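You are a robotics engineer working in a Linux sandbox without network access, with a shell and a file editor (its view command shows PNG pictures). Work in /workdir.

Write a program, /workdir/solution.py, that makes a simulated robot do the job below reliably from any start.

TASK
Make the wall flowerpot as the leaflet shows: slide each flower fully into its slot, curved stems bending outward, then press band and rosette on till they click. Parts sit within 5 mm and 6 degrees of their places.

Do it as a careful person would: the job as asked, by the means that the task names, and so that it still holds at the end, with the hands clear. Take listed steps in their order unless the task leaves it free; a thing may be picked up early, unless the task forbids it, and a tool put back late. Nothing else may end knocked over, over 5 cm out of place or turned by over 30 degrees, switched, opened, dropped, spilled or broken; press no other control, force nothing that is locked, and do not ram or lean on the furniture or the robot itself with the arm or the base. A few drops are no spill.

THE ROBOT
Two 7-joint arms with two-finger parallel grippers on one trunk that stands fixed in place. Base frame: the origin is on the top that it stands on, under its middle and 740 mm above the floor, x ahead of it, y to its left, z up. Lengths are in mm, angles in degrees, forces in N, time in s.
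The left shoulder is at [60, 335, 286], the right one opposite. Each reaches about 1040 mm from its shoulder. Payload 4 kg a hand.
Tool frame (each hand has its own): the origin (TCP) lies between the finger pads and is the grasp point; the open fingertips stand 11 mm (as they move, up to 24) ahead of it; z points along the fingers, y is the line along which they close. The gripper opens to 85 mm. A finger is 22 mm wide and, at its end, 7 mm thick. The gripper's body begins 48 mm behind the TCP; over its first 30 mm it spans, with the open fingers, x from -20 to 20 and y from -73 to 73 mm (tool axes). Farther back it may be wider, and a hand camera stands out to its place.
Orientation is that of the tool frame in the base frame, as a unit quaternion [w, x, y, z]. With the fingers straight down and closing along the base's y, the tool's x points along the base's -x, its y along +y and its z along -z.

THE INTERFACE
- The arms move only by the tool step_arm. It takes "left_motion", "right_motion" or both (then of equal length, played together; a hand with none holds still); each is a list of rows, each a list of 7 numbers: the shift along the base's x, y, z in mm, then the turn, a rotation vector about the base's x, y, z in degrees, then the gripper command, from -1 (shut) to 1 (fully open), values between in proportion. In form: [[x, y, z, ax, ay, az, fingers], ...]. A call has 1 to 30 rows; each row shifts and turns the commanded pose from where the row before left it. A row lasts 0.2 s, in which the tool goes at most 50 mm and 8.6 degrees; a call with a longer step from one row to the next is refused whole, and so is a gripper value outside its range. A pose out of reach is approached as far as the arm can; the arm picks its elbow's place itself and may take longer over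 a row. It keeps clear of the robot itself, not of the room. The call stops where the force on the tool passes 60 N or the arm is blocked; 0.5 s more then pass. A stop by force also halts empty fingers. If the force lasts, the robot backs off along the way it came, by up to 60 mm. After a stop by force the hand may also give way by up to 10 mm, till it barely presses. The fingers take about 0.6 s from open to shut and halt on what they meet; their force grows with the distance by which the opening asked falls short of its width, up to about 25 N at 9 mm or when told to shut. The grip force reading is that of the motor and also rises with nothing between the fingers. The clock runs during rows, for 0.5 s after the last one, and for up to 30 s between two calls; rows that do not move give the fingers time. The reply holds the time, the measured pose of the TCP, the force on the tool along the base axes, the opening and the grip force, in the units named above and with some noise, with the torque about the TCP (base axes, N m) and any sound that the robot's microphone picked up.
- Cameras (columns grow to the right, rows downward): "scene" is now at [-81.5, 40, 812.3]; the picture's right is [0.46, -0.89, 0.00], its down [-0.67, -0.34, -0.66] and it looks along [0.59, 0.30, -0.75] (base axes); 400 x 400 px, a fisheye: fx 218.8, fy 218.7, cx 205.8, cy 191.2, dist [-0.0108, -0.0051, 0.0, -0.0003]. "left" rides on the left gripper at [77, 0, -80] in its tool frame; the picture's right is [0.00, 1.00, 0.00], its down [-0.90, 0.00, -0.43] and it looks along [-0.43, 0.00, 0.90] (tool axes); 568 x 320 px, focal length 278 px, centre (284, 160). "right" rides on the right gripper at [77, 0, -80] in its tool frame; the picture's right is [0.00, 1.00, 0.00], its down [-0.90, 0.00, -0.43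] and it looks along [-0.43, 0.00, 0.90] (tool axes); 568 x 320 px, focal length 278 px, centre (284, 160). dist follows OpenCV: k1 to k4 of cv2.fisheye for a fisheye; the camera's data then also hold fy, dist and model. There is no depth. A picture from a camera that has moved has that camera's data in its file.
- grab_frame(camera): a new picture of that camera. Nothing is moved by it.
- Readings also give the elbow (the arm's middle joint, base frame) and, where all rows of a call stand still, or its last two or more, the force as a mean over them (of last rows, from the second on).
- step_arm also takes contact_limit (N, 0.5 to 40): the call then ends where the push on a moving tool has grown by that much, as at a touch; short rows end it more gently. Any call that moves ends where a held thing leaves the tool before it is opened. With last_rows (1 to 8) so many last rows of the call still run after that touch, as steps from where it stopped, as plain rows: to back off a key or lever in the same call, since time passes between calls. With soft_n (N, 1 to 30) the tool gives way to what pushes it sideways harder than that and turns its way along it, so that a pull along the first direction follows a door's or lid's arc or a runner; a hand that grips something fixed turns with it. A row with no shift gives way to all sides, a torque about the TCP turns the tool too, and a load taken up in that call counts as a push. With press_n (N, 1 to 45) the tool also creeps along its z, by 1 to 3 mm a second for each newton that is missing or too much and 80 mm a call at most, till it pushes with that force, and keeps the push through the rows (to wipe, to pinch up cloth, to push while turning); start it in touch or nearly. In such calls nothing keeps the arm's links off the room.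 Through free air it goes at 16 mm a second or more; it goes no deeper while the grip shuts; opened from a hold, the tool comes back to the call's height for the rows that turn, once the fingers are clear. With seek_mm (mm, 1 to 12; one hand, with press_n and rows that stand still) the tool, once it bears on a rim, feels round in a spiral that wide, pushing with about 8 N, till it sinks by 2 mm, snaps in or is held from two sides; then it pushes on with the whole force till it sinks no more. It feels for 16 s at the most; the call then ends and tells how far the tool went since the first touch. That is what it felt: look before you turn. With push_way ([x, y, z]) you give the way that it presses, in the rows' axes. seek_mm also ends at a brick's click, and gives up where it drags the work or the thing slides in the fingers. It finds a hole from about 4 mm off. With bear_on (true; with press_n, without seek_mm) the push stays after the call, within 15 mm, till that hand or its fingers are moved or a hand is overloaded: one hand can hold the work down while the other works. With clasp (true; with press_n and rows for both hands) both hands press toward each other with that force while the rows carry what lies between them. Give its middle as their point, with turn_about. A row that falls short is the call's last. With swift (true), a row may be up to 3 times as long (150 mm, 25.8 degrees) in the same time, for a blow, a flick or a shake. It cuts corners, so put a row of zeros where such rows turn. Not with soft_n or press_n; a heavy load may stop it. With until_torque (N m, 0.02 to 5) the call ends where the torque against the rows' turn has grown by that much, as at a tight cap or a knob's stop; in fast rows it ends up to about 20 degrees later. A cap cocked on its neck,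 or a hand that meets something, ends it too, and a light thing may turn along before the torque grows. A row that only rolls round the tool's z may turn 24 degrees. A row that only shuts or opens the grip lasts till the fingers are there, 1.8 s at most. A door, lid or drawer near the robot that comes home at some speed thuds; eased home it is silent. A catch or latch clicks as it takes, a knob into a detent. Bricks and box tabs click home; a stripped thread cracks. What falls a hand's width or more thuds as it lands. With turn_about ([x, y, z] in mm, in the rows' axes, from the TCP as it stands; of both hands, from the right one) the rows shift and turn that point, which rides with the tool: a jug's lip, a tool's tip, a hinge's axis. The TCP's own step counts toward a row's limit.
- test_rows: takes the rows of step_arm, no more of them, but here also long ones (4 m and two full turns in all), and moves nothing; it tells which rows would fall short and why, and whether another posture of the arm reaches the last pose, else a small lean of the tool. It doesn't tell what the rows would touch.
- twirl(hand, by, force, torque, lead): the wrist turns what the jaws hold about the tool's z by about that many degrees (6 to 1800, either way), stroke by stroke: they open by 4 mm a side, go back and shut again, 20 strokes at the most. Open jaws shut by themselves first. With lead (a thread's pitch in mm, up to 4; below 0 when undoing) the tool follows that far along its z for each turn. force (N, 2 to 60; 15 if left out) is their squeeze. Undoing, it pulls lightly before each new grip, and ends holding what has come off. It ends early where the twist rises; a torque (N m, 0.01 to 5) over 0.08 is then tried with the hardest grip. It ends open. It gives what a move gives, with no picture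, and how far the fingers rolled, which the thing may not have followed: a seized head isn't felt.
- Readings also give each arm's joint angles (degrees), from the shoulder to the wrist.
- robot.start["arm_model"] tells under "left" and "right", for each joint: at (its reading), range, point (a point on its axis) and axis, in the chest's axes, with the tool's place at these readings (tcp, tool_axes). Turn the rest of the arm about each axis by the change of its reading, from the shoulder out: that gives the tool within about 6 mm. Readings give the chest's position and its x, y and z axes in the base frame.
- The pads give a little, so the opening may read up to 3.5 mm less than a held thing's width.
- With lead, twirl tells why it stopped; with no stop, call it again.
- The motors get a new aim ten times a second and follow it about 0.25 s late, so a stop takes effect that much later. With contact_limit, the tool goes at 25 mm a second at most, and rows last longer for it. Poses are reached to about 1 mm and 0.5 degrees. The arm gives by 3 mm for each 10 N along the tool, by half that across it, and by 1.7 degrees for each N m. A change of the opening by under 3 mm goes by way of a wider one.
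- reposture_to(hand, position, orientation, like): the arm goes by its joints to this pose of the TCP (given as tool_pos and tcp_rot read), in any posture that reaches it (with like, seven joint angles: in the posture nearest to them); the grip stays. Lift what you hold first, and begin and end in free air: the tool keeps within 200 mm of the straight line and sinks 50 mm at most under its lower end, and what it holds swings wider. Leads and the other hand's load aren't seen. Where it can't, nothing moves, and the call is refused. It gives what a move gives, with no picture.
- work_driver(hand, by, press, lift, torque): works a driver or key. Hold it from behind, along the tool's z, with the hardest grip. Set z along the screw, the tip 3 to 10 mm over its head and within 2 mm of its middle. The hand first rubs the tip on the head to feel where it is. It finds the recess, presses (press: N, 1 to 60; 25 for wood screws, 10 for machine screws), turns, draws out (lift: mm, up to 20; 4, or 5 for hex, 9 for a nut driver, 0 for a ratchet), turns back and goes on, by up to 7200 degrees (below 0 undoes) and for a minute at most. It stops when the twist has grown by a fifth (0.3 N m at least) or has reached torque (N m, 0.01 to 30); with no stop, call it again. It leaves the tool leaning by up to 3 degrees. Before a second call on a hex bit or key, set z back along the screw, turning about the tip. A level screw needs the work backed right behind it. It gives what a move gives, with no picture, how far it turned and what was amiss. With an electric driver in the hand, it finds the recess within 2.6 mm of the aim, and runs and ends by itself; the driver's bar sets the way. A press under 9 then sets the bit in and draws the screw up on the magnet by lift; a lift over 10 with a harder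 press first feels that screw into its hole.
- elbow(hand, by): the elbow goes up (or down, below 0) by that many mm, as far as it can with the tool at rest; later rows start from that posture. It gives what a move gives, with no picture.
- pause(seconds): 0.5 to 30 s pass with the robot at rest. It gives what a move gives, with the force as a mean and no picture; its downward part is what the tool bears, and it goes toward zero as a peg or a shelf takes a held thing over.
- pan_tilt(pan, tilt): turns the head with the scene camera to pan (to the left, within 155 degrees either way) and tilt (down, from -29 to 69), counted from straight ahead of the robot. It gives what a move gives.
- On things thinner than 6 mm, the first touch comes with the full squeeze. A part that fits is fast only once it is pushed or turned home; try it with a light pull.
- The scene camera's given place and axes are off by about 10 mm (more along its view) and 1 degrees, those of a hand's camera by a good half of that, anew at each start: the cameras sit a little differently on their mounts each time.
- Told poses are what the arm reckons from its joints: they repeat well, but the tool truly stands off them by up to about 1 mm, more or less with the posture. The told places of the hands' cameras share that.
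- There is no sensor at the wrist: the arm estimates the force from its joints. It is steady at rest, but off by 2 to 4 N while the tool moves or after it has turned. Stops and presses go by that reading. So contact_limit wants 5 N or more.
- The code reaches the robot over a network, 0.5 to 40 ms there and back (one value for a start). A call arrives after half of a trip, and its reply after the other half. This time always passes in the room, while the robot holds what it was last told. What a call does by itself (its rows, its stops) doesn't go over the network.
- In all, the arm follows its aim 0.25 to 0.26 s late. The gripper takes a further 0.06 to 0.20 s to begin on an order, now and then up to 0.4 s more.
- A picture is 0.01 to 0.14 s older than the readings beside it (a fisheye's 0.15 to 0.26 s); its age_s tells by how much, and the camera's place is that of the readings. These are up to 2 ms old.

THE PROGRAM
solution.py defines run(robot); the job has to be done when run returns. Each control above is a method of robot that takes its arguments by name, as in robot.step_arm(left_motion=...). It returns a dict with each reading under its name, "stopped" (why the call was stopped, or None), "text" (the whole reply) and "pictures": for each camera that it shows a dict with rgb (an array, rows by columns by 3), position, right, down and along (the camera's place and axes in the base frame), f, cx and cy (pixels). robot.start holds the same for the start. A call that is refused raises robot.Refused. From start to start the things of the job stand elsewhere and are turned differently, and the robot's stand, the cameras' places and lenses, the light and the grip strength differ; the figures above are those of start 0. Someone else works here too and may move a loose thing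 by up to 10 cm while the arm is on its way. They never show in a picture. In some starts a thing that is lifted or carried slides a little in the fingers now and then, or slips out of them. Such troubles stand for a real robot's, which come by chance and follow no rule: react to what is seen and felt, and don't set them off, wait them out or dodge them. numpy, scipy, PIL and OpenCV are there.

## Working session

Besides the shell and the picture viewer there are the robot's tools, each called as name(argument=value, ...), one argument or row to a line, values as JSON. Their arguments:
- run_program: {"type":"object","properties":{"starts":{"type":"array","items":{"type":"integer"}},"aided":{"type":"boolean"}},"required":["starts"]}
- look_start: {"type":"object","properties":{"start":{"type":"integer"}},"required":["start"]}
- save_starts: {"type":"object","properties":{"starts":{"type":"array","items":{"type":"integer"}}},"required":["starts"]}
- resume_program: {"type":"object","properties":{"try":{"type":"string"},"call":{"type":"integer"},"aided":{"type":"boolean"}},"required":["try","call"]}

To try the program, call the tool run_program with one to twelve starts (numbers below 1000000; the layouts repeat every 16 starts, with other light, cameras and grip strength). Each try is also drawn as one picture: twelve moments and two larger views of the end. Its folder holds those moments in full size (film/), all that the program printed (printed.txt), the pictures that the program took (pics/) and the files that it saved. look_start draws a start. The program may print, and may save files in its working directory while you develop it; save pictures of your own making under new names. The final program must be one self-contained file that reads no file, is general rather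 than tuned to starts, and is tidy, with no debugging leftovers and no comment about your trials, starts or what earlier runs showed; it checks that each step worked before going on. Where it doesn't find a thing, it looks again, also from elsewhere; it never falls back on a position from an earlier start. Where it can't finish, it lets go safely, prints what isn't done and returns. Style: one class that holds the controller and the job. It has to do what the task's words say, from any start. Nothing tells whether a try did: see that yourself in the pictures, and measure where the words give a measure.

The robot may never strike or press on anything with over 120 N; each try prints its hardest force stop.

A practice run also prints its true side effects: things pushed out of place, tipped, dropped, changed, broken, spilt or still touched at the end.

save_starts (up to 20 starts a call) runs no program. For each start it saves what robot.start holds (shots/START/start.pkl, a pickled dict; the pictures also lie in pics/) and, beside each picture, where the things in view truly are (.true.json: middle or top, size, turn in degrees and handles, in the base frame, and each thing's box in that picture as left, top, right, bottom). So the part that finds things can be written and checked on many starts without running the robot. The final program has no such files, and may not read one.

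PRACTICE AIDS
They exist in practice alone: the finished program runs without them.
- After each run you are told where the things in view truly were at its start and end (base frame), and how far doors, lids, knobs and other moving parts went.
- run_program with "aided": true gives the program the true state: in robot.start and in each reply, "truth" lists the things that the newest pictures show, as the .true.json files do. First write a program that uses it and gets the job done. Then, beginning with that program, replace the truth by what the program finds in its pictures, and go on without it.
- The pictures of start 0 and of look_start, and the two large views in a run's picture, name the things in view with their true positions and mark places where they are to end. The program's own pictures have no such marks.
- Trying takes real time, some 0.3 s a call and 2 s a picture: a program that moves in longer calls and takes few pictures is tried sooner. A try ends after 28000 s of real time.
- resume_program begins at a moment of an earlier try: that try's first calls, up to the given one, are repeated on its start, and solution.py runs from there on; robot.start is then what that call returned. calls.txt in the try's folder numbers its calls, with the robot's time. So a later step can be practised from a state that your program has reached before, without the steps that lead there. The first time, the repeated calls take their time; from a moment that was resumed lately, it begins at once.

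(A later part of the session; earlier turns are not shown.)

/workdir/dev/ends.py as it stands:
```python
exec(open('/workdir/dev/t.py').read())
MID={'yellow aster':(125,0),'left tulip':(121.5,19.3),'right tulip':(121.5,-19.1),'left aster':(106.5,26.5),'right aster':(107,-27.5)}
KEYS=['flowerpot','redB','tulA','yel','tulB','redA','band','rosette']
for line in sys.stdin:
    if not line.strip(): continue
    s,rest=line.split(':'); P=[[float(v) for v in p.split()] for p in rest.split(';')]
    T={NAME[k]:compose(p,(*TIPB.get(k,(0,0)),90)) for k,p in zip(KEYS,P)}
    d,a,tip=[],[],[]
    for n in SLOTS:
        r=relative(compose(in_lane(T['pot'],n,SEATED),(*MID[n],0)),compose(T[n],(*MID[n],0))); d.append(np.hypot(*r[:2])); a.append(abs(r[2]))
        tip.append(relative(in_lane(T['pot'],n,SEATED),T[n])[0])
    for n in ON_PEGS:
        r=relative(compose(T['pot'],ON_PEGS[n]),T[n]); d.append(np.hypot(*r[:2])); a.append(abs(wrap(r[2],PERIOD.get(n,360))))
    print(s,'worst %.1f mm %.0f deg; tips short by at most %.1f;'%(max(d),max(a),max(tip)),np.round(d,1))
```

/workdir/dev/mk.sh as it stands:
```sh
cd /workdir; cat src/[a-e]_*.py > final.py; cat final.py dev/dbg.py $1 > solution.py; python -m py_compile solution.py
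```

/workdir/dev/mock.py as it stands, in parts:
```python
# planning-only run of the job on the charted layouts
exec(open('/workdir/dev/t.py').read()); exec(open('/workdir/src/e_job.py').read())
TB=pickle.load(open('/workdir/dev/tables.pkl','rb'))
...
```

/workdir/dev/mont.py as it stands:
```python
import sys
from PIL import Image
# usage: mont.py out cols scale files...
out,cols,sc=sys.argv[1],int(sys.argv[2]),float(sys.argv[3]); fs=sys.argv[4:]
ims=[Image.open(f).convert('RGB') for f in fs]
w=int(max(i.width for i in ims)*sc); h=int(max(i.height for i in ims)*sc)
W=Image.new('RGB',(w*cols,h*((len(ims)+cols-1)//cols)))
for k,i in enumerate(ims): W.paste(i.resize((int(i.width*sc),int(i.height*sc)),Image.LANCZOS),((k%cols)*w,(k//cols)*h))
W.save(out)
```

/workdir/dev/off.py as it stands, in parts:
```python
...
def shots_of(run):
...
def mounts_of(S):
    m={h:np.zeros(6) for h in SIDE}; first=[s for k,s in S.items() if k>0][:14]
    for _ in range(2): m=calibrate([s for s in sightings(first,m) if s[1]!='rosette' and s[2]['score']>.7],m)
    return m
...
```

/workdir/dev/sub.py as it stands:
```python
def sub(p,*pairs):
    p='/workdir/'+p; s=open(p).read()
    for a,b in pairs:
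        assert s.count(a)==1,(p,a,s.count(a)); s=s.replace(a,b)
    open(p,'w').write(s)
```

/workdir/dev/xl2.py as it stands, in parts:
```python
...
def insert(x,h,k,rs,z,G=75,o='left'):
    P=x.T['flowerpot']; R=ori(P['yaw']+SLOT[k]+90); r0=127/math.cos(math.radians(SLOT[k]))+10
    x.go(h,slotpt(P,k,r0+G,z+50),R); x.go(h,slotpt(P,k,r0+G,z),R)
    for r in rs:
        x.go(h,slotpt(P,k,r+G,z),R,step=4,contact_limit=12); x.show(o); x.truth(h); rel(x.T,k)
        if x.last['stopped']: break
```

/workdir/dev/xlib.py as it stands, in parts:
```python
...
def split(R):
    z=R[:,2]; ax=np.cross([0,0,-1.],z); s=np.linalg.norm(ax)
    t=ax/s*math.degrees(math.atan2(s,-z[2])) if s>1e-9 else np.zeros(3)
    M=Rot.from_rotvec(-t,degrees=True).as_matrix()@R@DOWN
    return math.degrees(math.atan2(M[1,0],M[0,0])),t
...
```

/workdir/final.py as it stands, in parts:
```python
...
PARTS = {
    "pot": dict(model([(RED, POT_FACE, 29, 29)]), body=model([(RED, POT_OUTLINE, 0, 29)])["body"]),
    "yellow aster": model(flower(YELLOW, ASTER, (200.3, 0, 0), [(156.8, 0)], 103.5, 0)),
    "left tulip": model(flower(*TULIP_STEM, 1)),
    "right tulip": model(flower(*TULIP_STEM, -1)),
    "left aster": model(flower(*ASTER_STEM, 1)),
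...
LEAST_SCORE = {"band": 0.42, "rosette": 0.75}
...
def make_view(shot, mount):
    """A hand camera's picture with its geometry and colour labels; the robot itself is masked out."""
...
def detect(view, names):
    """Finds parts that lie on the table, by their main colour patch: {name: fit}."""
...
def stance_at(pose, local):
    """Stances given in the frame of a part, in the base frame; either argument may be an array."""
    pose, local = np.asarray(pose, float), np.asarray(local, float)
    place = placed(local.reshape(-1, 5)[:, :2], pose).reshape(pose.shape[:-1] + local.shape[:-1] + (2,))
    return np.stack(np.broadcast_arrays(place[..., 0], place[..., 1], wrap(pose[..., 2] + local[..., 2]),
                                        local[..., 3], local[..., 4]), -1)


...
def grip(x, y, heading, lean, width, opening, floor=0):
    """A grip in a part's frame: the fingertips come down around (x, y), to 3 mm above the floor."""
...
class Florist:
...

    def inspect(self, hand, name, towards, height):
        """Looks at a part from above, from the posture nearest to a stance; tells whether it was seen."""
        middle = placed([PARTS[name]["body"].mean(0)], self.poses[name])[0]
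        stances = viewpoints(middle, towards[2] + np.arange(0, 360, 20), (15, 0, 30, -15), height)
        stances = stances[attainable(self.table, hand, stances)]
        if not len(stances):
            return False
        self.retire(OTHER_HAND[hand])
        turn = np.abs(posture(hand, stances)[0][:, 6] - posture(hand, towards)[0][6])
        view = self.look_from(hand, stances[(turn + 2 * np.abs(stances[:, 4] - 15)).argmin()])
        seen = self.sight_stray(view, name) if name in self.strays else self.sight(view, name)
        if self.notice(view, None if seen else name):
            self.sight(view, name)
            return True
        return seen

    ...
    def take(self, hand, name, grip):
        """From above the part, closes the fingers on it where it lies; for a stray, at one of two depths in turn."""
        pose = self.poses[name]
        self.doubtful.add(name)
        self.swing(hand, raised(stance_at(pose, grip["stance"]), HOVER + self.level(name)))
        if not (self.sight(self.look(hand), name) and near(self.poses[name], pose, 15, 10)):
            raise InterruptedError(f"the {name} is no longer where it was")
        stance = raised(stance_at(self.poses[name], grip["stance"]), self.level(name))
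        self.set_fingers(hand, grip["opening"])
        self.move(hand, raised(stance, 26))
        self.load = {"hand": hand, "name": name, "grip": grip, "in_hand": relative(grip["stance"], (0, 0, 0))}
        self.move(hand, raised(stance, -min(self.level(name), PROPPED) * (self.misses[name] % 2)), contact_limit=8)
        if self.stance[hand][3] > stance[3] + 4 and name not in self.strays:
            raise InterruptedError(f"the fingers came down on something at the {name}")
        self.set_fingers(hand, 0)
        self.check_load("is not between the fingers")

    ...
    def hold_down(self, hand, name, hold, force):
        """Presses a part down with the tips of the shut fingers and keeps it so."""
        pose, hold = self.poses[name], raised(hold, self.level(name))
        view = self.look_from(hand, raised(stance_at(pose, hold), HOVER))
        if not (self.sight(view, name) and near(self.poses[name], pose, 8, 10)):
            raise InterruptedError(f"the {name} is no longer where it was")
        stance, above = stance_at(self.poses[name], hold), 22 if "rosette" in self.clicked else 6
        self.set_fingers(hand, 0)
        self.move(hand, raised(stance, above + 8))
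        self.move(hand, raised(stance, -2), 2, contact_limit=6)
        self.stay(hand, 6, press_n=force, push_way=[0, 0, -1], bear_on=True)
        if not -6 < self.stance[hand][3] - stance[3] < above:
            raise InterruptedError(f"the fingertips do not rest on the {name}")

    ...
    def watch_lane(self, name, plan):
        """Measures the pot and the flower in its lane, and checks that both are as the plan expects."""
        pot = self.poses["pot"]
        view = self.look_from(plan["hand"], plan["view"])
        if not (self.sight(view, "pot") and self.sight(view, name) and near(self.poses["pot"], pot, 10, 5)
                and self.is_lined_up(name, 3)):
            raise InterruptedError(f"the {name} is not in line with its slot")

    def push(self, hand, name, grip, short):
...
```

```bash
cd /workdir && timeout 200 python dev/off.py 054_start239 30 260 | sed -E 's/ (b|la|ra|rt|r|ya)\[[^]]*\] [0-9.]+\/[0-9.]+//g' | head -70
```

```text
{'left': array([ -1.32,  -1.23, -11.47,   0.09,  -0.2 ,   0.19]), 'right': array([-3.03, -0.59, -6.4 , -0.09,  0.52, -0.17])}
30 r [370. 160. 180. 420.   5.] lt[ 354.2  260.7 -178.5] 0.87/1.0 p[283.5 580.1 -23.6] 0.99/1.0
33 r [ 210.  241. -165.  198.   15.] lt[ 355.3  261.5 -178.5] 0.98/1.0
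35 r [212. 240. -90. 198.  15.] lt[ 355.3  261.1 -178.6] 0.99/1.0
38 r [214. 241. -30. 198.  15.] lt[ 354.9  261.  -178.5] 0.99/1.0
40 r [213. 243.  45. 198.  15.] lt[ 354.9  261.4 -178.3] 0.99/1.0
44 l [279. 578. 157. 178.  15.] p[283.5 580.5 -23.2] 0.93/1.0
47 l [270. 586. 157. 117. -12.] p[282.6 580.1 -23.1] 0.93/1.0
62 l [ 212.  535. -135.  196.    0.] lt[352.8 256.6 177. ] 0.56/0.5 p[175.4 501.6  45.2] 0.94/1.0
64 l [257. 984. -21. 178.  15.]
67 l [238. 990. -21.  88.   0.]
83 l [ 318.  645. -135.  178.   15.]
85 l [ 257.  585. -135.  218.   15.] p[175.7 502.1  45. ] 0.96/1.0
89 r [156. 465. -55. 115.  35.] p[177.4 501.6  44.8] 0.97/0.9
95 l [ 257.  585. -135.  218.   15.] p[175.7 502.2  45.6] 0.95/1.0
98 l [ 278.  608. -135.   89.  -15.] p[177.1 504.3  45.4] 0.95/0.9
110 l [ 257.  585. -135.  218.   15.] p[175.2 503.   44.8] 0.93/1.0
112 l [ 286.  619. -134.   90.  -15.] p[176.6 505.2  45.5] 0.90/1.0
124 l [ 257.  585. -135.  218.   15.] p[175.4 502.8  45.7] 0.94/1.0
130 l [ 255.  787. -155.  178.   15.]
133 l [ 233.  788. -155.   87.    0.]
147 l [311. 938. 160. 179.  15.]
149 l [218. 248.   8. 178.  15.] lt[ 353.3  259.5 -178.4] 0.99/1.0 p[185.7 490.   45.7] 0.81/0.7
151 l [212. 252.   9.  89.  20.] lt[ 353.   259.7 -178.3] 0.97/0.9
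163 l [178. 510.  89. 178.  15.] p[175.1 502.1  45.4] 0.95/1.0
166 l [216. 247.   9. 178.  15.] lt[278.5 207.5 171.2] 0.94/0.8 p[185.7 490.   45.7] 0.80/0.7
169 r [184. 218. 178. 195.   0.] lt[280.5 209.2 171.4] 0.97/1.0
172 r [135. 228. 178.  87.   0.] lt[280.6 209.7 171.5] 0.97/0.9
184 r [ 195.  194. -167.  178.   15.] lt[ 338.6  221.9 -173.2] 1.00/1.0
188 l [203. 196.  14. 178.  15.] lt[ 336.9  220.2 -173. ] 0.99/1.0
190 l [197. 200.  14.  90.  20.] lt[ 336.9  220.3 -172.9] 0.97/0.9
210 l [ 249.  700. -112.  178.   15.] lt[191.1 575.5  60.9] 0.99/1.0
212 l [ 214.  616. -119.  218.   15.] lt[190.6 575.3  60.6] 0.94/0.8 p[174.8 502.9  45.7] 0.97/1.0
215 r [156. 465. 126. 116. -35.] lt[193.2 579.5  61. ] 0.81/1.0 p[176.8 503.8  45.2] 0.97/0.9
222 l [ 214.  616. -119.  218.   15.] lt[190.4 575.5  60.7] 0.94/0.8 p[175.2 505.1  45.4] 0.91/1.0
224 l [ 227.  643. -119.   87.    0.]
235 l [ 215.  616. -119.  219.   15.] lt[161.5 520.8  61. ] 0.90/1.0 p[175.3 506.   45.3] 0.91/1.0
238 l [ 224.  640. -115.   88.    0.] lt[161.  520.6  60.8] 0.88/1.0
249 l [ 214.  616. -119.  218.   15.] lt[159.7 518.2  61.6] 0.88/1.0 p[175.  505.6  45.4] 0.92/1.0
255 l [226. 856. 151. 178.  15.] lt[161.5 519.   62.1] 0.94/0.9
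257 l [229. 847. 171.  88.   0.]
```

```bash
cd /workdir && python - <<'EOF'
import sys; sys.path.insert(0,'dev')
from sub import sub
sub('src/e_job.py',
('''    def inspect(self, hand, name, towards, height):
''','''    def break_off(self, hand, stance, name, trouble):
        """Ends a step whose plan a look did not bear out; if that keeps happening, later plans avoid its stance."""
        self.misses[name] += 1
        if self.misses[name] > 3:
            self.table["barred"][hand].append(stance)
        raise InterruptedError(f"the {name} {trouble}")

    def inspect(self, hand, name, towards, height):
'''),
('''pose, 15, 10)):
            raise InterruptedError(f"the {name} is no longer where it was")
''','''pose, 15, 10)):
            self.break_off(hand, stance_at(pose, grip["stance"]), name, "is no longer where it was")
'''),
('''pose, 8, 10)):
            raise InterruptedError(f"the {name} is no longer where it was")
''','''pose, 8, 10)):
            self.break_off(hand, stance_at(pose, hold), name, "is no longer where it was")
'''),
('''            raise InterruptedError(f"the {name} is not in line with its slot")
''','''            self.break_off(plan["hand"], plan["view"], name, "is not seen in line with its slot")
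'''),
)
EOF
sh dev/mk.sh && cp final.py solution.py && cp final.py dev/v056.py && awk 'length>120' solution.py | wc -l; python -m pyflakes solution.py 2>&1 | head; sed -n '/^def table_colour/,/^def fingertips/p' solution.py
cat > dev/casttest.py <<'EOF'
exec(open('/workdir/dev/off.py').read().split("if __name__")[0])
S=shots_of('055_start245'); m=mounts_of(S); ks=[k for k in S if k>0][:60:4]
def det(g):
    out={}
    for k in ks:
        s=S[k]; p=dict(s['picture'],rgb=np.clip(s['picture']['rgb']*np.array(g),0,255).astype(np.uint8))
        for n,f in detect(make_view(dict(s,picture=p),m[s['hand']]),list(PARTS)).items():
            if f['seen']>.8 and f['score']>LEAST_SCORE.get(n,.65): out[k,n]=f
    return out
ref=det((1,1,1))
for g in [(.65,1,1.3),(1.4,1,.65),(.8,1.15,.8),(.45,.45,.45),(1.6,1.6,1.6)]:
    d=det(g); both=[k for k in ref if k in d]; e=[np.hypot(*(d[k]['pose']-ref[k]['pose'])[:2]) for k in both]
    print(g,len(both),'of',len(ref),'shift',np.percentile(e,[50,95,100]),'lost',[k for k in ref if k not in d][:8])
EOF
timeout 200 python dev/casttest.py
```

```text
0
python3.13: No module named pyflakes
def table_colour(view):
    """The colour that the camera gives the table: the commonest on the strip before the robot, bright before dark."""
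    rows, columns = view["rgb"].shape[:2]
    pixels = lattice(np.arange(0, columns, 6), np.arange(0, rows, 6))
    colours = np.maximum(view["rgb"][tuple(pixels.T[::-1].astype(int))], 1)
    x, y = unproject(view, pixels, 0)[:, :2].T
    weights = colours[:, 1] * np.where((x > 50) & (x < 400) & (np.abs(y) < 600), 1, 0.05)
    tints = np.log(colours[:, ::2] / colours[:, 1:2])
    counts, *bounds = np.histogram2d(*tints.T, 80, [(-0.8, 0.8)] * 2, weights=weights)
    peak = np.unravel_index(ndimage.gaussian_filter(counts, 1.5).argmax(), counts.shape)
    misfit = np.hypot(*(tints - [np.mean(bound[k:k + 2]) for bound, k in zip(bounds, peak)]).T)
    alike = colours[misfit < misfit.min() + 0.1]
    return np.median(alike[alike[:, 1] >= 0.45 * np.median(alike[:, 1])], 0)


def colour_labels(rgb, pixels_per_mm):
    """Names each pixel's colour, in a picture that is balanced to make the table grey."""
    log = np.log(rgb + 6)
    a, b, light = log[..., 0] - log[..., 1], log[..., 2] - log[..., 1], log[..., 1] - np.log(GREY + 6)
    hue, saturation = np.degrees(np.arctan2(b, a)), np.hypot(a, b)

    def relief(operation, size):
        return cv2.morphologyEx(light, operation, np.ones((int(size * pixels_per_mm) | 1,) * 2, np.uint8))

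    label = np.full(light.shape, OTHER, np.uint8)
    label[(saturation < 0.08) & (np.abs(light + 0.2) < 0.5)] = TABLE
    label[(relief(cv2.MORPH_BLACKHAT, 14) > 0.55) & (saturation < 0.7)] = BLACK
    label[(hue > -55) & (hue < -8) & (saturation > 0.13) & (saturation < 0.7) & (light < -0.2)] = BROWN
    label[(relief(cv2.MORPH_TOPHAT, 50) > 0.25) & (saturation < 0.3) & (light > 0.15)] = WHITE
    for colour, low, high, least in ((RED, -20, 9, 0.5), (PINK, 9, 40, 0.35), (YELLOW, -105, -69, 0.6),
                                     (ORANGE, -69, -40, 0.75), (GREEN, -180, -120, 0.2)):
        label[(hue > low) & (hue <= high) & (saturation > least)] = colour
    return label


def fingertips(opening):
(0.65, 1, 1.3) 42 of 42 shift [0.05 0.17 0.26] lost []
(1.4, 1, 0.65) 41 of 42 shift [0.07 0.34 0.5 ] lost [(29, 'band')]
(0.8, 1.15, 0.8) 42 of 42 shift [0.03 0.11 1.  ] lost []
(0.45, 0.45, 0.45) 42 of 42 shift [0.05 0.11 0.16] lost []
(1.6, 1.6, 1.6) 41 of 42 shift [0.03 0.84 1.03] lost [(5, 'rosette')]
```

run_program(
  starts=[242,5071,248,249,250,251,252,253,254,255,256,257],
)

```text
start 242: the program ran to its end; ended at 998 s after 485 calls; force stops 0; side effects: none; picture: runs/063_start242/film.png
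truly, at the start (base frame, mm): slotted flowerpot middle [347.0, 164.0, 19.0], turned 81.0 degrees; aster stem middle [322.0, 332.0, 11.0], turned 85.0 degrees; tulip stem middle [301.0, -102.0, 11.0], turned 89.0 degrees; tulip stem middle [278.0, 445.0, 11.0], turned 85.0 degrees; aster stem middle [246.0, -9.0, 11.0], turned 98.0 degrees; scalloped rim band middle [287.0, -286.0, 6.0], turned 72.0 degrees; foam rosette middle [195.0, 150.0, 8.0], turned -37.0 degrees
truly, at the end (base frame, mm): slotted flowerpot middle [157.0, 208.0, 19.0], turned -105.0 degrees; aster stem middle [252.0, 305.0, 11.0], turned -72.0 degrees; tulip stem middle [283.0, 248.0, 11.0], turned -90.0 degrees; aster stem middle [281.0, 175.0, 11.0], turned -105.0 degrees; tulip stem middle [246.0, 109.0, 11.0], turned -121.0 degrees; aster stem middle [190.0, 75.0, 11.0], turned -138.0 degrees; scalloped rim band middle [189.0, 200.0, 35.0], turned -105.0 degrees; foam rosette middle [140.0, 213.0, 37.0], turned -69.0 degrees; folded white t-shirt middle [301.0, -525.0, 30.0], turned 91.0 degrees; folded blue t-shirt middle [307.0, -519.0, 10.0], turned 89.0 degrees
Setback: the rosette is no longer where it was
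The flowerpot is finished.

start 5071: the program ran to its end; ended at 1236 s after 626 calls; force stops 0; side effects: none; picture: runs/063_start5071/film.png
truly, at the start (base frame, mm): slotted flowerpot middle [284.0, 580.0, 19.0], turned -113.0 degrees; aster stem middle [280.0, 776.0, 11.0], turned 92.0 degrees; tulip stem middle [232.0, 237.0, 11.0], turned 92.0 degrees; aster stem middle [269.0, 979.0, 11.0], turned 69.0 degrees; tulip stem middle [254.0, 861.0, 11.0], turned 88.0 degrees; aster stem middle [311.0, 324.0, 11.0], turned 89.0 degrees; scalloped rim band middle [336.0, 144.0, 6.0], turned 179.0 degrees; foam rosette middle [376.0, 422.0, 8.0], turned 24.0 degrees; folded white t-shirt middle [301.0, -125.0, 30.0], turned 91.0 degrees; folded blue t-shirt middle [306.0, -119.0, 10.0], turned 89.0 degrees
truly, at the end (base frame, mm): slotted flowerpot middle [351.0, 56.0, 19.0], turned 34.0 degrees; aster stem middle [217.0, 48.0, 11.0], turned 65.0 degrees; tulip stem middle [231.0, 110.0, 11.0], turned 49.0 degrees; aster stem middle [282.0, 162.0, 11.0], turned 33.0 degrees; tulip stem middle [349.0, 189.0, 11.0], turned 18.0 degrees; aster stem middle [412.0, 179.0, 11.0], turned 2.0 degrees; scalloped rim band middle [333.0, 83.0, 35.0], turned 34.0 degrees; foam rosette middle [361.0, 41.0, 37.0], turned 142.0 degrees; leaflet middle [-23.0, 706.0, 133.0], turned 79.0 degrees
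Setback: the fingers came down on something at the yellow aster
The flowerpot is finished.

start 248: the program ran to its end; ended at 1032 s after 549 calls; force stops 0; side effects: none; picture: runs/063_start248/film.png
truly, at the start (base frame, mm): slotted flowerpot middle [190.0, 640.0, 19.0], turned 24.0 degrees; aster stem middle [373.0, 617.0, 11.0], turned 173.0 degrees; tulip stem middle [235.0, 181.0, 11.0], turned 103.0 degrees; aster stem middle [273.0, 916.0, 11.0], turned 83.0 degrees; tulip stem middle [258.0, 790.0, 11.0], turned 93.0 degrees; aster stem middle [359.0, 384.0, 11.0], turned 63.0 degrees; scalloped rim band middle [150.0, 20.0, 6.0], turned -61.0 degrees; folded white t-shirt middle [301.0, -225.0, 30.0], turned 91.0 degrees; folded blue t-shirt middle [306.0, -219.0, 10.0], turned 89.0 degrees
truly, at the end (base frame, mm): slotted flowerpot middle [310.0, 547.0, 19.0], turned 24.0 degrees; aster stem middle [175.0, 558.0, 11.0], turned 58.0 degrees; tulip stem middle [198.0, 618.0, 11.0], turned 40.0 degrees; aster stem middle [257.0, 662.0, 11.0], turned 24.0 degrees; tulip stem middle [329.0, 677.0, 11.0], turned 9.0 degrees; aster stem middle [391.0, 657.0, 11.0], turned -7.0 degrees; scalloped rim band middle [296.0, 577.0, 35.0], turned 24.0 degrees; foam rosette middle [317.0, 530.0, 37.0], turned 24.0 degrees
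Setback: the band has slipped out of the fingers
Setback: the band has slipped out of the fingers
The flowerpot is finished.

start 249: the program ran to its end; ended at 1052 s after 521 calls; force stops 0; side effects: none; picture: runs/063_start249/film.png
truly, at the start (base frame, mm): slotted flowerpot middle [320.0, 559.0, 19.0], turned 55.0 degrees; aster stem middle [262.0, 737.0, 11.0], turned 90.0 degrees; tulip stem middle [277.0, 256.0, 11.0], turned 88.0 degrees; aster stem middle [194.0, 989.0, 11.0], turned 84.0 degrees; tulip stem middle [218.0, 864.0, 11.0], turned 89.0 degrees; aster stem middle [265.0, 347.0, 11.0], turned -89.0 degrees; scalloped rim band middle [319.0, 97.0, 6.0], turned 145.0 degrees; folded white t-shirt middle [301.0, -125.0, 30.0], turned 91.0 degrees; folded blue t-shirt middle [306.0, -119.0, 10.0], turned 89.0 degrees
truly, at the end (base frame, mm): slotted flowerpot middle [191.0, 506.0, 19.0], turned -22.0 degrees; aster stem middle [107.0, 612.0, 11.0], turned 11.0 degrees; tulip stem middle [166.0, 636.0, 11.0], turned -6.0 degrees; aster stem middle [238.0, 624.0, 11.0], turned -22.0 degrees; tulip stem middle [299.0, 582.0, 11.0], turned -38.0 degrees; aster stem middle [327.0, 524.0, 11.0], turned -54.0 degrees; scalloped rim band middle [203.0, 537.0, 35.0], turned -22.0 degrees; foam rosette middle [184.0, 490.0, 37.0], turned 15.0 degrees; leaflet middle [-69.0, 665.0, 133.0], turned 99.0 degrees
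The flowerpot is finished.

start 250: the program ran to its end; ended at 967 s after 492 calls; force stops 0; side effects: none; picture: runs/063_start250/film.png
truly, at the start (base frame, mm): slotted flowerpot middle [314.0, 205.0, 19.0], turned 14.0 degrees; aster stem middle [256.0, 350.0, 11.0], turned 91.0 degrees; tulip stem middle [267.0, -159.0, 11.0], turned 97.0 degrees; aster stem middle [258.0, 555.0, 11.0], turned 93.0 degrees; tulip stem middle [273.0, 451.0, 11.0], turned 97.0 degrees; aster stem middle [278.0, -22.0, 11.0], turned 101.0 degrees; scalloped rim band middle [248.0, -309.0, 6.0], turned 150.0 degrees; foam rosette middle [104.0, 209.0, 8.0], turned -71.0 degrees
truly, at the end (base frame, mm): slotted flowerpot middle [188.0, 231.0, 19.0], turned -90.0 degrees; aster stem middle [257.0, 347.0, 11.0], turned -59.0 degrees; tulip stem middle [300.0, 301.0, 11.0], turned -75.0 degrees; aster stem middle [316.0, 230.0, 11.0], turned -91.0 degrees; tulip stem middle [300.0, 157.0, 11.0], turned -107.0 degrees; aster stem middle [256.0, 111.0, 11.0], turned -123.0 degrees; scalloped rim band middle [221.0, 230.0, 35.0], turned -90.0 degrees; foam rosette middle [170.0, 231.0, 37.0], turned -89.0 degrees; folded white t-shirt middle [301.0, -525.0, 30.0], turned 91.0 degrees; folded blue t-shirt middle [307.0, -519.0, 10.0], turned 89.0 degrees
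Setback: the rosette is not between the fingers
The flowerpot is finished.

start 251: the program ran to its end; ended at 1206 s after 629 calls; force stops 0; side effects: none; picture: runs/063_start251/film.png
truly, at the start (base frame, mm): slotted flowerpot middle [267.0, 359.0, 19.0], turned 175.0 degrees; aster stem middle [298.0, 560.0, 11.0], turned 107.0 degrees; tulip stem middle [127.0, 140.0, 11.0], turned 96.0 degrees; aster stem middle [243.0, 810.0, 11.0], turned 77.0 degrees; tulip stem middle [108.0, 611.0, 11.0], turned 168.0 degrees; aster stem middle [250.0, 234.0, 11.0], turned 93.0 degrees; scalloped rim band middle [278.0, -22.0, 6.0], turned 99.0 degrees; foam rosette middle [136.0, -15.0, 8.0], turned -121.0 degrees; folded white t-shirt middle [251.0, -275.0, 30.0], turned 91.0 degrees; folded blue t-shirt middle [256.0, -269.0, 10.0], turned 89.0 degrees
truly, at the end (base frame, mm): slotted flowerpot middle [208.0, 552.0, 19.0], turned 9.0 degrees; aster stem middle [81.0, 599.0, 11.0], turned 42.0 degrees; tulip stem middle [120.0, 651.0, 11.0], turned 25.0 degrees; aster stem middle [188.0, 678.0, 11.0], turned 9.0 degrees; tulip stem middle [262.0, 673.0, 11.0], turned -7.0 degrees; aster stem middle [316.0, 637.0, 11.0], turned -24.0 degrees; scalloped rim band middle [203.0, 584.0, 35.0], turned 9.0 degrees; foam rosette middle [211.0, 534.0, 37.0], turned -28.0 degrees
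Setback: the yellow aster is not seen in line with its slot
Setback: the pot has slipped out of the fingers
Setback: the right aster has slipped out of the fingers
The flowerpot is finished.

start 252: the program ran to its end; ended at 1074 s after 548 calls; force stops 0; side effects: none; picture: runs/063_start252/film.png
truly, at the start (base frame, mm): slotted flowerpot middle [302.0, 321.0, 19.0], turned -92.0 degrees; aster stem middle [146.0, 515.0, 11.0], turned 99.0 degrees; tulip stem middle [228.0, -6.0, 11.0], turned 88.0 degrees; aster stem middle [118.0, 732.0, 11.0], turned 89.0 degrees; tulip stem middle [260.0, 638.0, 11.0], turned 85.0 degrees; aster stem middle [137.0, 123.0, 11.0], turned 70.0 degrees; scalloped rim band middle [254.0, -155.0, 6.0], turned -135.0 degrees; foam rosette middle [155.0, 287.0, 8.0], turned -21.0 degrees
truly, at the end (base frame, mm): slotted flowerpot middle [314.0, 239.0, 19.0], turned 150.0 degrees; aster stem middle [383.0, 122.0, 11.0], turned -177.0 degrees; tulip stem middle [320.0, 107.0, 11.0], turned 166.0 degrees; aster stem middle [250.0, 129.0, 11.0], turned 150.0 degrees; tulip stem middle [195.0, 181.0, 11.0], turned 132.0 degrees; aster stem middle [177.0, 243.0, 11.0], turned 116.0 degrees; scalloped rim band middle [297.0, 210.0, 35.0], turned 149.0 degrees; foam rosette middle [323.0, 254.0, 37.0], turned -174.0 degrees; folded white t-shirt middle [251.0, -375.0, 30.0], turned 91.0 degrees; folded blue t-shirt middle [256.0, -369.0, 10.0], turned 89.0 degrees
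The flowerpot is finished.

start 253: the program ran to its end; ended at 952 s after 481 calls; force stops 0; side effects: none; picture: runs/063_start253/film.png
truly, at the start (base frame, mm): slotted flowerpot middle [298.0, 605.0, 19.0], turned -10.0 degrees; aster stem middle [273.0, 753.0, 11.0], turned 78.0 degrees; tulip stem middle [284.0, 252.0, 11.0], turned 95.0 degrees; aster stem middle [323.0, 1015.0, 11.0], turned 98.0 degrees; tulip stem middle [239.0, 886.0, 11.0], turned 77.0 degrees; aster stem middle [242.0, 397.0, 11.0], turned 105.0 degrees; scalloped rim band middle [379.0, 103.0, 6.0], turned 116.0 degrees; foam rosette middle [387.0, 384.0, 8.0], turned 112.0 degrees; folded white t-shirt middle [301.0, -125.0, 30.0], turned 91.0 degrees; folded blue t-shirt middle [306.0, -119.0, 10.0], turned 89.0 degrees
truly, at the end (base frame, mm): slotted flowerpot middle [206.0, 531.0, 19.0], turned -17.0 degrees; aster stem middle [113.0, 628.0, 11.0], turned 16.0 degrees; tulip stem middle [170.0, 658.0, 11.0], turned -1.0 degrees; aster stem middle [242.0, 653.0, 11.0], turned -16.0 degrees; tulip stem middle [308.0, 616.0, 11.0], turned -33.0 degrees; aster stem middle [339.0, 562.0, 11.0], turned -48.0 degrees; scalloped rim band middle [215.0, 562.0, 35.0], turned -16.0 degrees; foam rosette middle [201.0, 514.0, 37.0], turned -160.0 degrees; leaflet middle [-62.0, 638.0, 133.0], turned 109.0 degrees
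The flowerpot is finished.

start 254: the program ran to its end; ended at 1027 s after 532 calls; force stops 0; side effects: none; picture: runs/063_start254/film.png
truly, at the start (base frame, mm): slotted flowerpot middle [233.0, 456.0, 19.0], turned -87.0 degrees; aster stem middle [390.0, 532.0, 11.0], turned 165.0 degrees; tulip stem middle [134.0, 154.0, 11.0], turned 67.0 degrees; aster stem middle [184.0, 906.0, 11.0], turned 69.0 degrees; tulip stem middle [209.0, 731.0, 11.0], turned 68.0 degrees; aster stem middle [290.0, 302.0, 11.0], turned 90.0 degrees; scalloped rim band middle [296.0, -9.0, 6.0], turned 151.0 degrees; foam rosette middle [374.0, 194.0, 8.0], turned 165.0 degrees; folded white t-shirt middle [301.0, -225.0, 30.0], turned 91.0 degrees; folded blue t-shirt middle [306.0, -219.0, 10.0], turned 89.0 degrees
truly, at the end (base frame, mm): slotted flowerpot middle [195.0, 510.0, 19.0], turned -21.0 degrees; aster stem middle [111.0, 615.0, 11.0], turned 10.0 degrees; tulip stem middle [168.0, 639.0, 11.0], turned -5.0 degrees; aster stem middle [241.0, 628.0, 11.0], turned -22.0 degrees; tulip stem middle [302.0, 587.0, 11.0], turned -38.0 degrees; aster stem middle [330.0, 529.0, 11.0], turned -53.0 degrees; scalloped rim band middle [207.0, 540.0, 35.0], turned -21.0 degrees; foam rosette middle [188.0, 493.0, 37.0], turned -129.0 degrees; leaflet middle [-79.0, 646.0, 133.0], turned 86.0 degrees
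The flowerpot is finished.

start 255: the program ran to its end; ended at 923 s after 472 calls; force stops 0; side effects: none; picture: runs/063_start255/film.png
truly, at the start (base frame, mm): slotted flowerpot middle [284.0, 580.0, 19.0], turned -113.0 degrees; aster stem middle [280.0, 776.0, 11.0], turned 92.0 degrees; tulip stem middle [232.0, 237.0, 11.0], turned 92.0 degrees; aster stem middle [269.0, 979.0, 11.0], turned 69.0 degrees; tulip stem middle [254.0, 861.0, 11.0], turned 88.0 degrees; aster stem middle [311.0, 324.0, 11.0], turned 89.0 degrees; scalloped rim band middle [336.0, 144.0, 6.0], turned 179.0 degrees; foam rosette middle [376.0, 422.0, 8.0], turned 25.0 degrees; folded white t-shirt middle [301.0, -125.0, 30.0], turned 91.0 degrees; folded blue t-shirt middle [306.0, -119.0, 10.0], turned 89.0 degrees
truly, at the end (base frame, mm): slotted flowerpot middle [182.0, 505.0, 19.0], turned -44.0 degrees; aster stem middle [142.0, 635.0, 11.0], turned -10.0 degrees; tulip stem middle [205.0, 635.0, 11.0], turned -27.0 degrees; aster stem middle [268.0, 598.0, 11.0], turned -44.0 degrees; tulip stem middle [309.0, 537.0, 11.0], turned -59.0 degrees; aster stem middle [313.0, 472.0, 11.0], turned -76.0 degrees; scalloped rim band middle [204.0, 529.0, 35.0], turned -44.0 degrees; foam rosette middle [169.0, 492.0, 37.0], turned 63.0 degrees; leaflet middle [-23.0, 706.0, 133.0], turned 79.0 degrees
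Setback: the pot is not between the fingers
The flowerpot is finished.

start 256: the program ran to its end; ended at 1107 s after 557 calls; force stops 0; side effects: none; picture: runs/063_start256/film.png
truly, at the start (base frame, mm): slotted flowerpot middle [338.0, 402.0, 19.0], turned -101.0 degrees; aster stem middle [163.0, 484.0, 11.0], turned 16.0 degrees; tulip stem middle [255.0, 77.0, 11.0], turned 91.0 degrees; aster stem middle [219.0, 803.0, 11.0], turned 84.0 degrees; tulip stem middle [265.0, 688.0, 11.0], turned 93.0 degrees; aster stem middle [177.0, 194.0, 11.0], turned 78.0 degrees; scalloped rim band middle [190.0, -67.0, 6.0], turned 123.0 degrees; foam rosette middle [303.0, -6.0, 8.0], turned 7.0 degrees; folded white t-shirt middle [301.0, -325.0, 30.0], turned 91.0 degrees; folded blue t-shirt middle [306.0, -319.0, 10.0], turned 89.0 degrees
truly, at the end (base frame, mm): slotted flowerpot middle [312.0, 531.0, 19.0], turned 21.0 degrees; aster stem middle [178.0, 549.0, 11.0], turned 55.0 degrees; tulip stem middle [204.0, 607.0, 11.0], turned 38.0 degrees; aster stem middle [265.0, 648.0, 11.0], turned 22.0 degrees; tulip stem middle [339.0, 660.0, 11.0], turned 5.0 degrees; aster stem middle [400.0, 635.0, 11.0], turned -12.0 degrees; scalloped rim band middle [301.0, 561.0, 35.0], turned 21.0 degrees; foam rosette middle [319.0, 514.0, 37.0], turned 130.0 degrees
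Setback: the left aster is no longer where it was
The flowerpot is finished.

start 257: the program ran to its end; ended at 940 s after 498 calls; force stops 0; side effects: none; picture: runs/063_start257/film.png
truly, at the start (base frame, mm): slotted flowerpot middle [204.0, 542.0, 19.0], turned -11.0 degrees; aster stem middle [223.0, 710.0, 11.0], turned 115.0 degrees; tulip stem middle [303.0, 250.0, 11.0], turned 86.0 degrees; aster stem middle [306.0, 999.0, 11.0], turned 85.0 degrees; tulip stem middle [253.0, 888.0, 11.0], turned 88.0 degrees; aster stem middle [250.0, 381.0, 11.0], turned 72.0 degrees; scalloped rim band middle [184.0, 115.0, 6.0], turned -52.0 degrees; foam rosette middle [411.0, 514.0, 8.0], turned -143.0 degrees; folded white t-shirt middle [301.0, -125.0, 30.0], turned 91.0 degrees; folded blue t-shirt middle [306.0, -119.0, 10.0], turned 89.0 degrees
truly, at the end (base frame, mm): slotted flowerpot middle [194.0, 529.0, 19.0], turned -22.0 degrees; aster stem middle [109.0, 635.0, 11.0], turned 11.0 degrees; tulip stem middle [166.0, 659.0, 11.0], turned -5.0 degrees; aster stem middle [239.0, 648.0, 11.0], turned -21.0 degrees; tulip stem middle [301.0, 606.0, 11.0], turned -37.0 degrees; aster stem middle [329.0, 546.0, 11.0], turned -55.0 degrees; scalloped rim band middle [206.0, 560.0, 35.0], turned -22.0 degrees; foam rosette middle [187.0, 512.0, 37.0], turned -95.0 degrees; leaflet middle [-97.0, 680.0, 133.0], turned 82.0 degrees
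The flowerpot is finished.
```

```bash
cd /workdir && cp solution.py dev/good_063.py && python dev/ends.py <<'EOF'
242: 157 208 -105; 252 305 -72; 283 248 -90; 281 175 -105; 246 109 -121; 190 75 -138; 189 200 -105; 140 213 -69
5071: 351 56 34; 217 48 65; 231 110 49; 282 162 33; 349 189 18; 412 179 2; 333 83 34; 361 41 142
248: 310 547 24; 175 558 58; 198 618 40; 257 662 24; 329 677 9; 391 657 -7; 296 577 24; 317 530 24
249: 191 506 -22; 107 612 11; 166 636 -6; 238 624 -22; 299 582 -38; 327 524 -54; 203 537 -22; 184 490 15
250: 188 231 -90; 257 347 -59; 300 301 -75; 316 230 -91; 300 157 -107; 256 111 -123; 221 230 -90; 170 231 -89
251: 208 552 9; 81 599 42; 120 651 25; 188 678 9; 262 673 -7; 316 637 -24; 203 584 9; 211 534 -28
252: 314 239 150; 383 122 -177; 320 107 166; 250 129 150; 195 181 132; 177 243 116; 297 210 149; 323 254 -174
253: 206 531 -17; 113 628 16; 170 658 -1; 242 653 -16; 308 616 -33; 339 562 -48; 215 562 -16; 201 514 -160
254: 195 510 -21; 111 615 10; 168 639 -5; 241 628 -22; 302 587 -38; 330 529 -53; 207 540 -21; 188 493 -129
255: 182 505 -44; 142 635 -10; 205 635 -27; 268 598 -44; 309 537 -59; 313 472 -76; 204 529 -44; 169 492 63
256: 312 531 21; 178 549 55; 204 607 38; 265 648 22; 339 660 5; 400 635 -12; 301 561 21; 319 514 130
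257: 194 529 -22; 109 635 11; 166 659 -5; 239 648 -21; 301 606 -37; 329 546 -55; 206 560 -22; 187 512 -95
EOF
fs=""; for d in runs/063_start*; do fs="$fs $(ls $d/pics/*.png | tail -1)"; done; python dev/mont.py dev/m_end.png 3 0.8 $fs
```

```text
242 worst 2.4 mm 1 deg; tips short by at most 1.8; [1.8 1.2 1.8 1.8 2.4 0.6 0.5]
5071 worst 2.8 mm 1 deg; tips short by at most 1.7; [2.1 2.8 1.7 1.6 2.  0.6 0.1]
248 worst 3.1 mm 2 deg; tips short by at most 0.7; [1.6 1.8 1.4 3.1 1.3 0.6 0.6]
249 worst 1.9 mm 1 deg; tips short by at most 1.5; [0.8 1.  0.7 1.1 1.9 0.5 0.7]
250 worst 3.1 mm 1 deg; tips short by at most 2.7; [1.8 2.4 3.1 2.1 2.6 1.  0. ]
251 worst 2.3 mm 1 deg; tips short by at most 1.9; [1.1 1.3 1.2 1.7 2.3 0.6 0.3]
252 worst 3.5 mm 2 deg; tips short by at most 1.3; [0.9 1.2 2.7 1.7 3.5 0.7 0.6]
253 worst 1.7 mm 1 deg; tips short by at most 1.2; [1.4 0.7 1.5 1.6 1.7 0.9 0.3]
254 worst 1.8 mm 1 deg; tips short by at most 0.5; [0.7 0.6 0.9 1.1 1.8 0.8 0.6]
255 worst 2.8 mm 2 deg; tips short by at most 1.3; [2.7 2.3 2.5 2.8 0.6 1.  0.5]
256 worst 3.0 mm 2 deg; tips short by at most 0.5; [2.  2.1 0.5 3.  2.2 1.2 0.6]
257 worst 3.1 mm 1 deg; tips short by at most 1.1; [2.9 3.1 1.6 2.1 1.3 0.5 0.4]
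```

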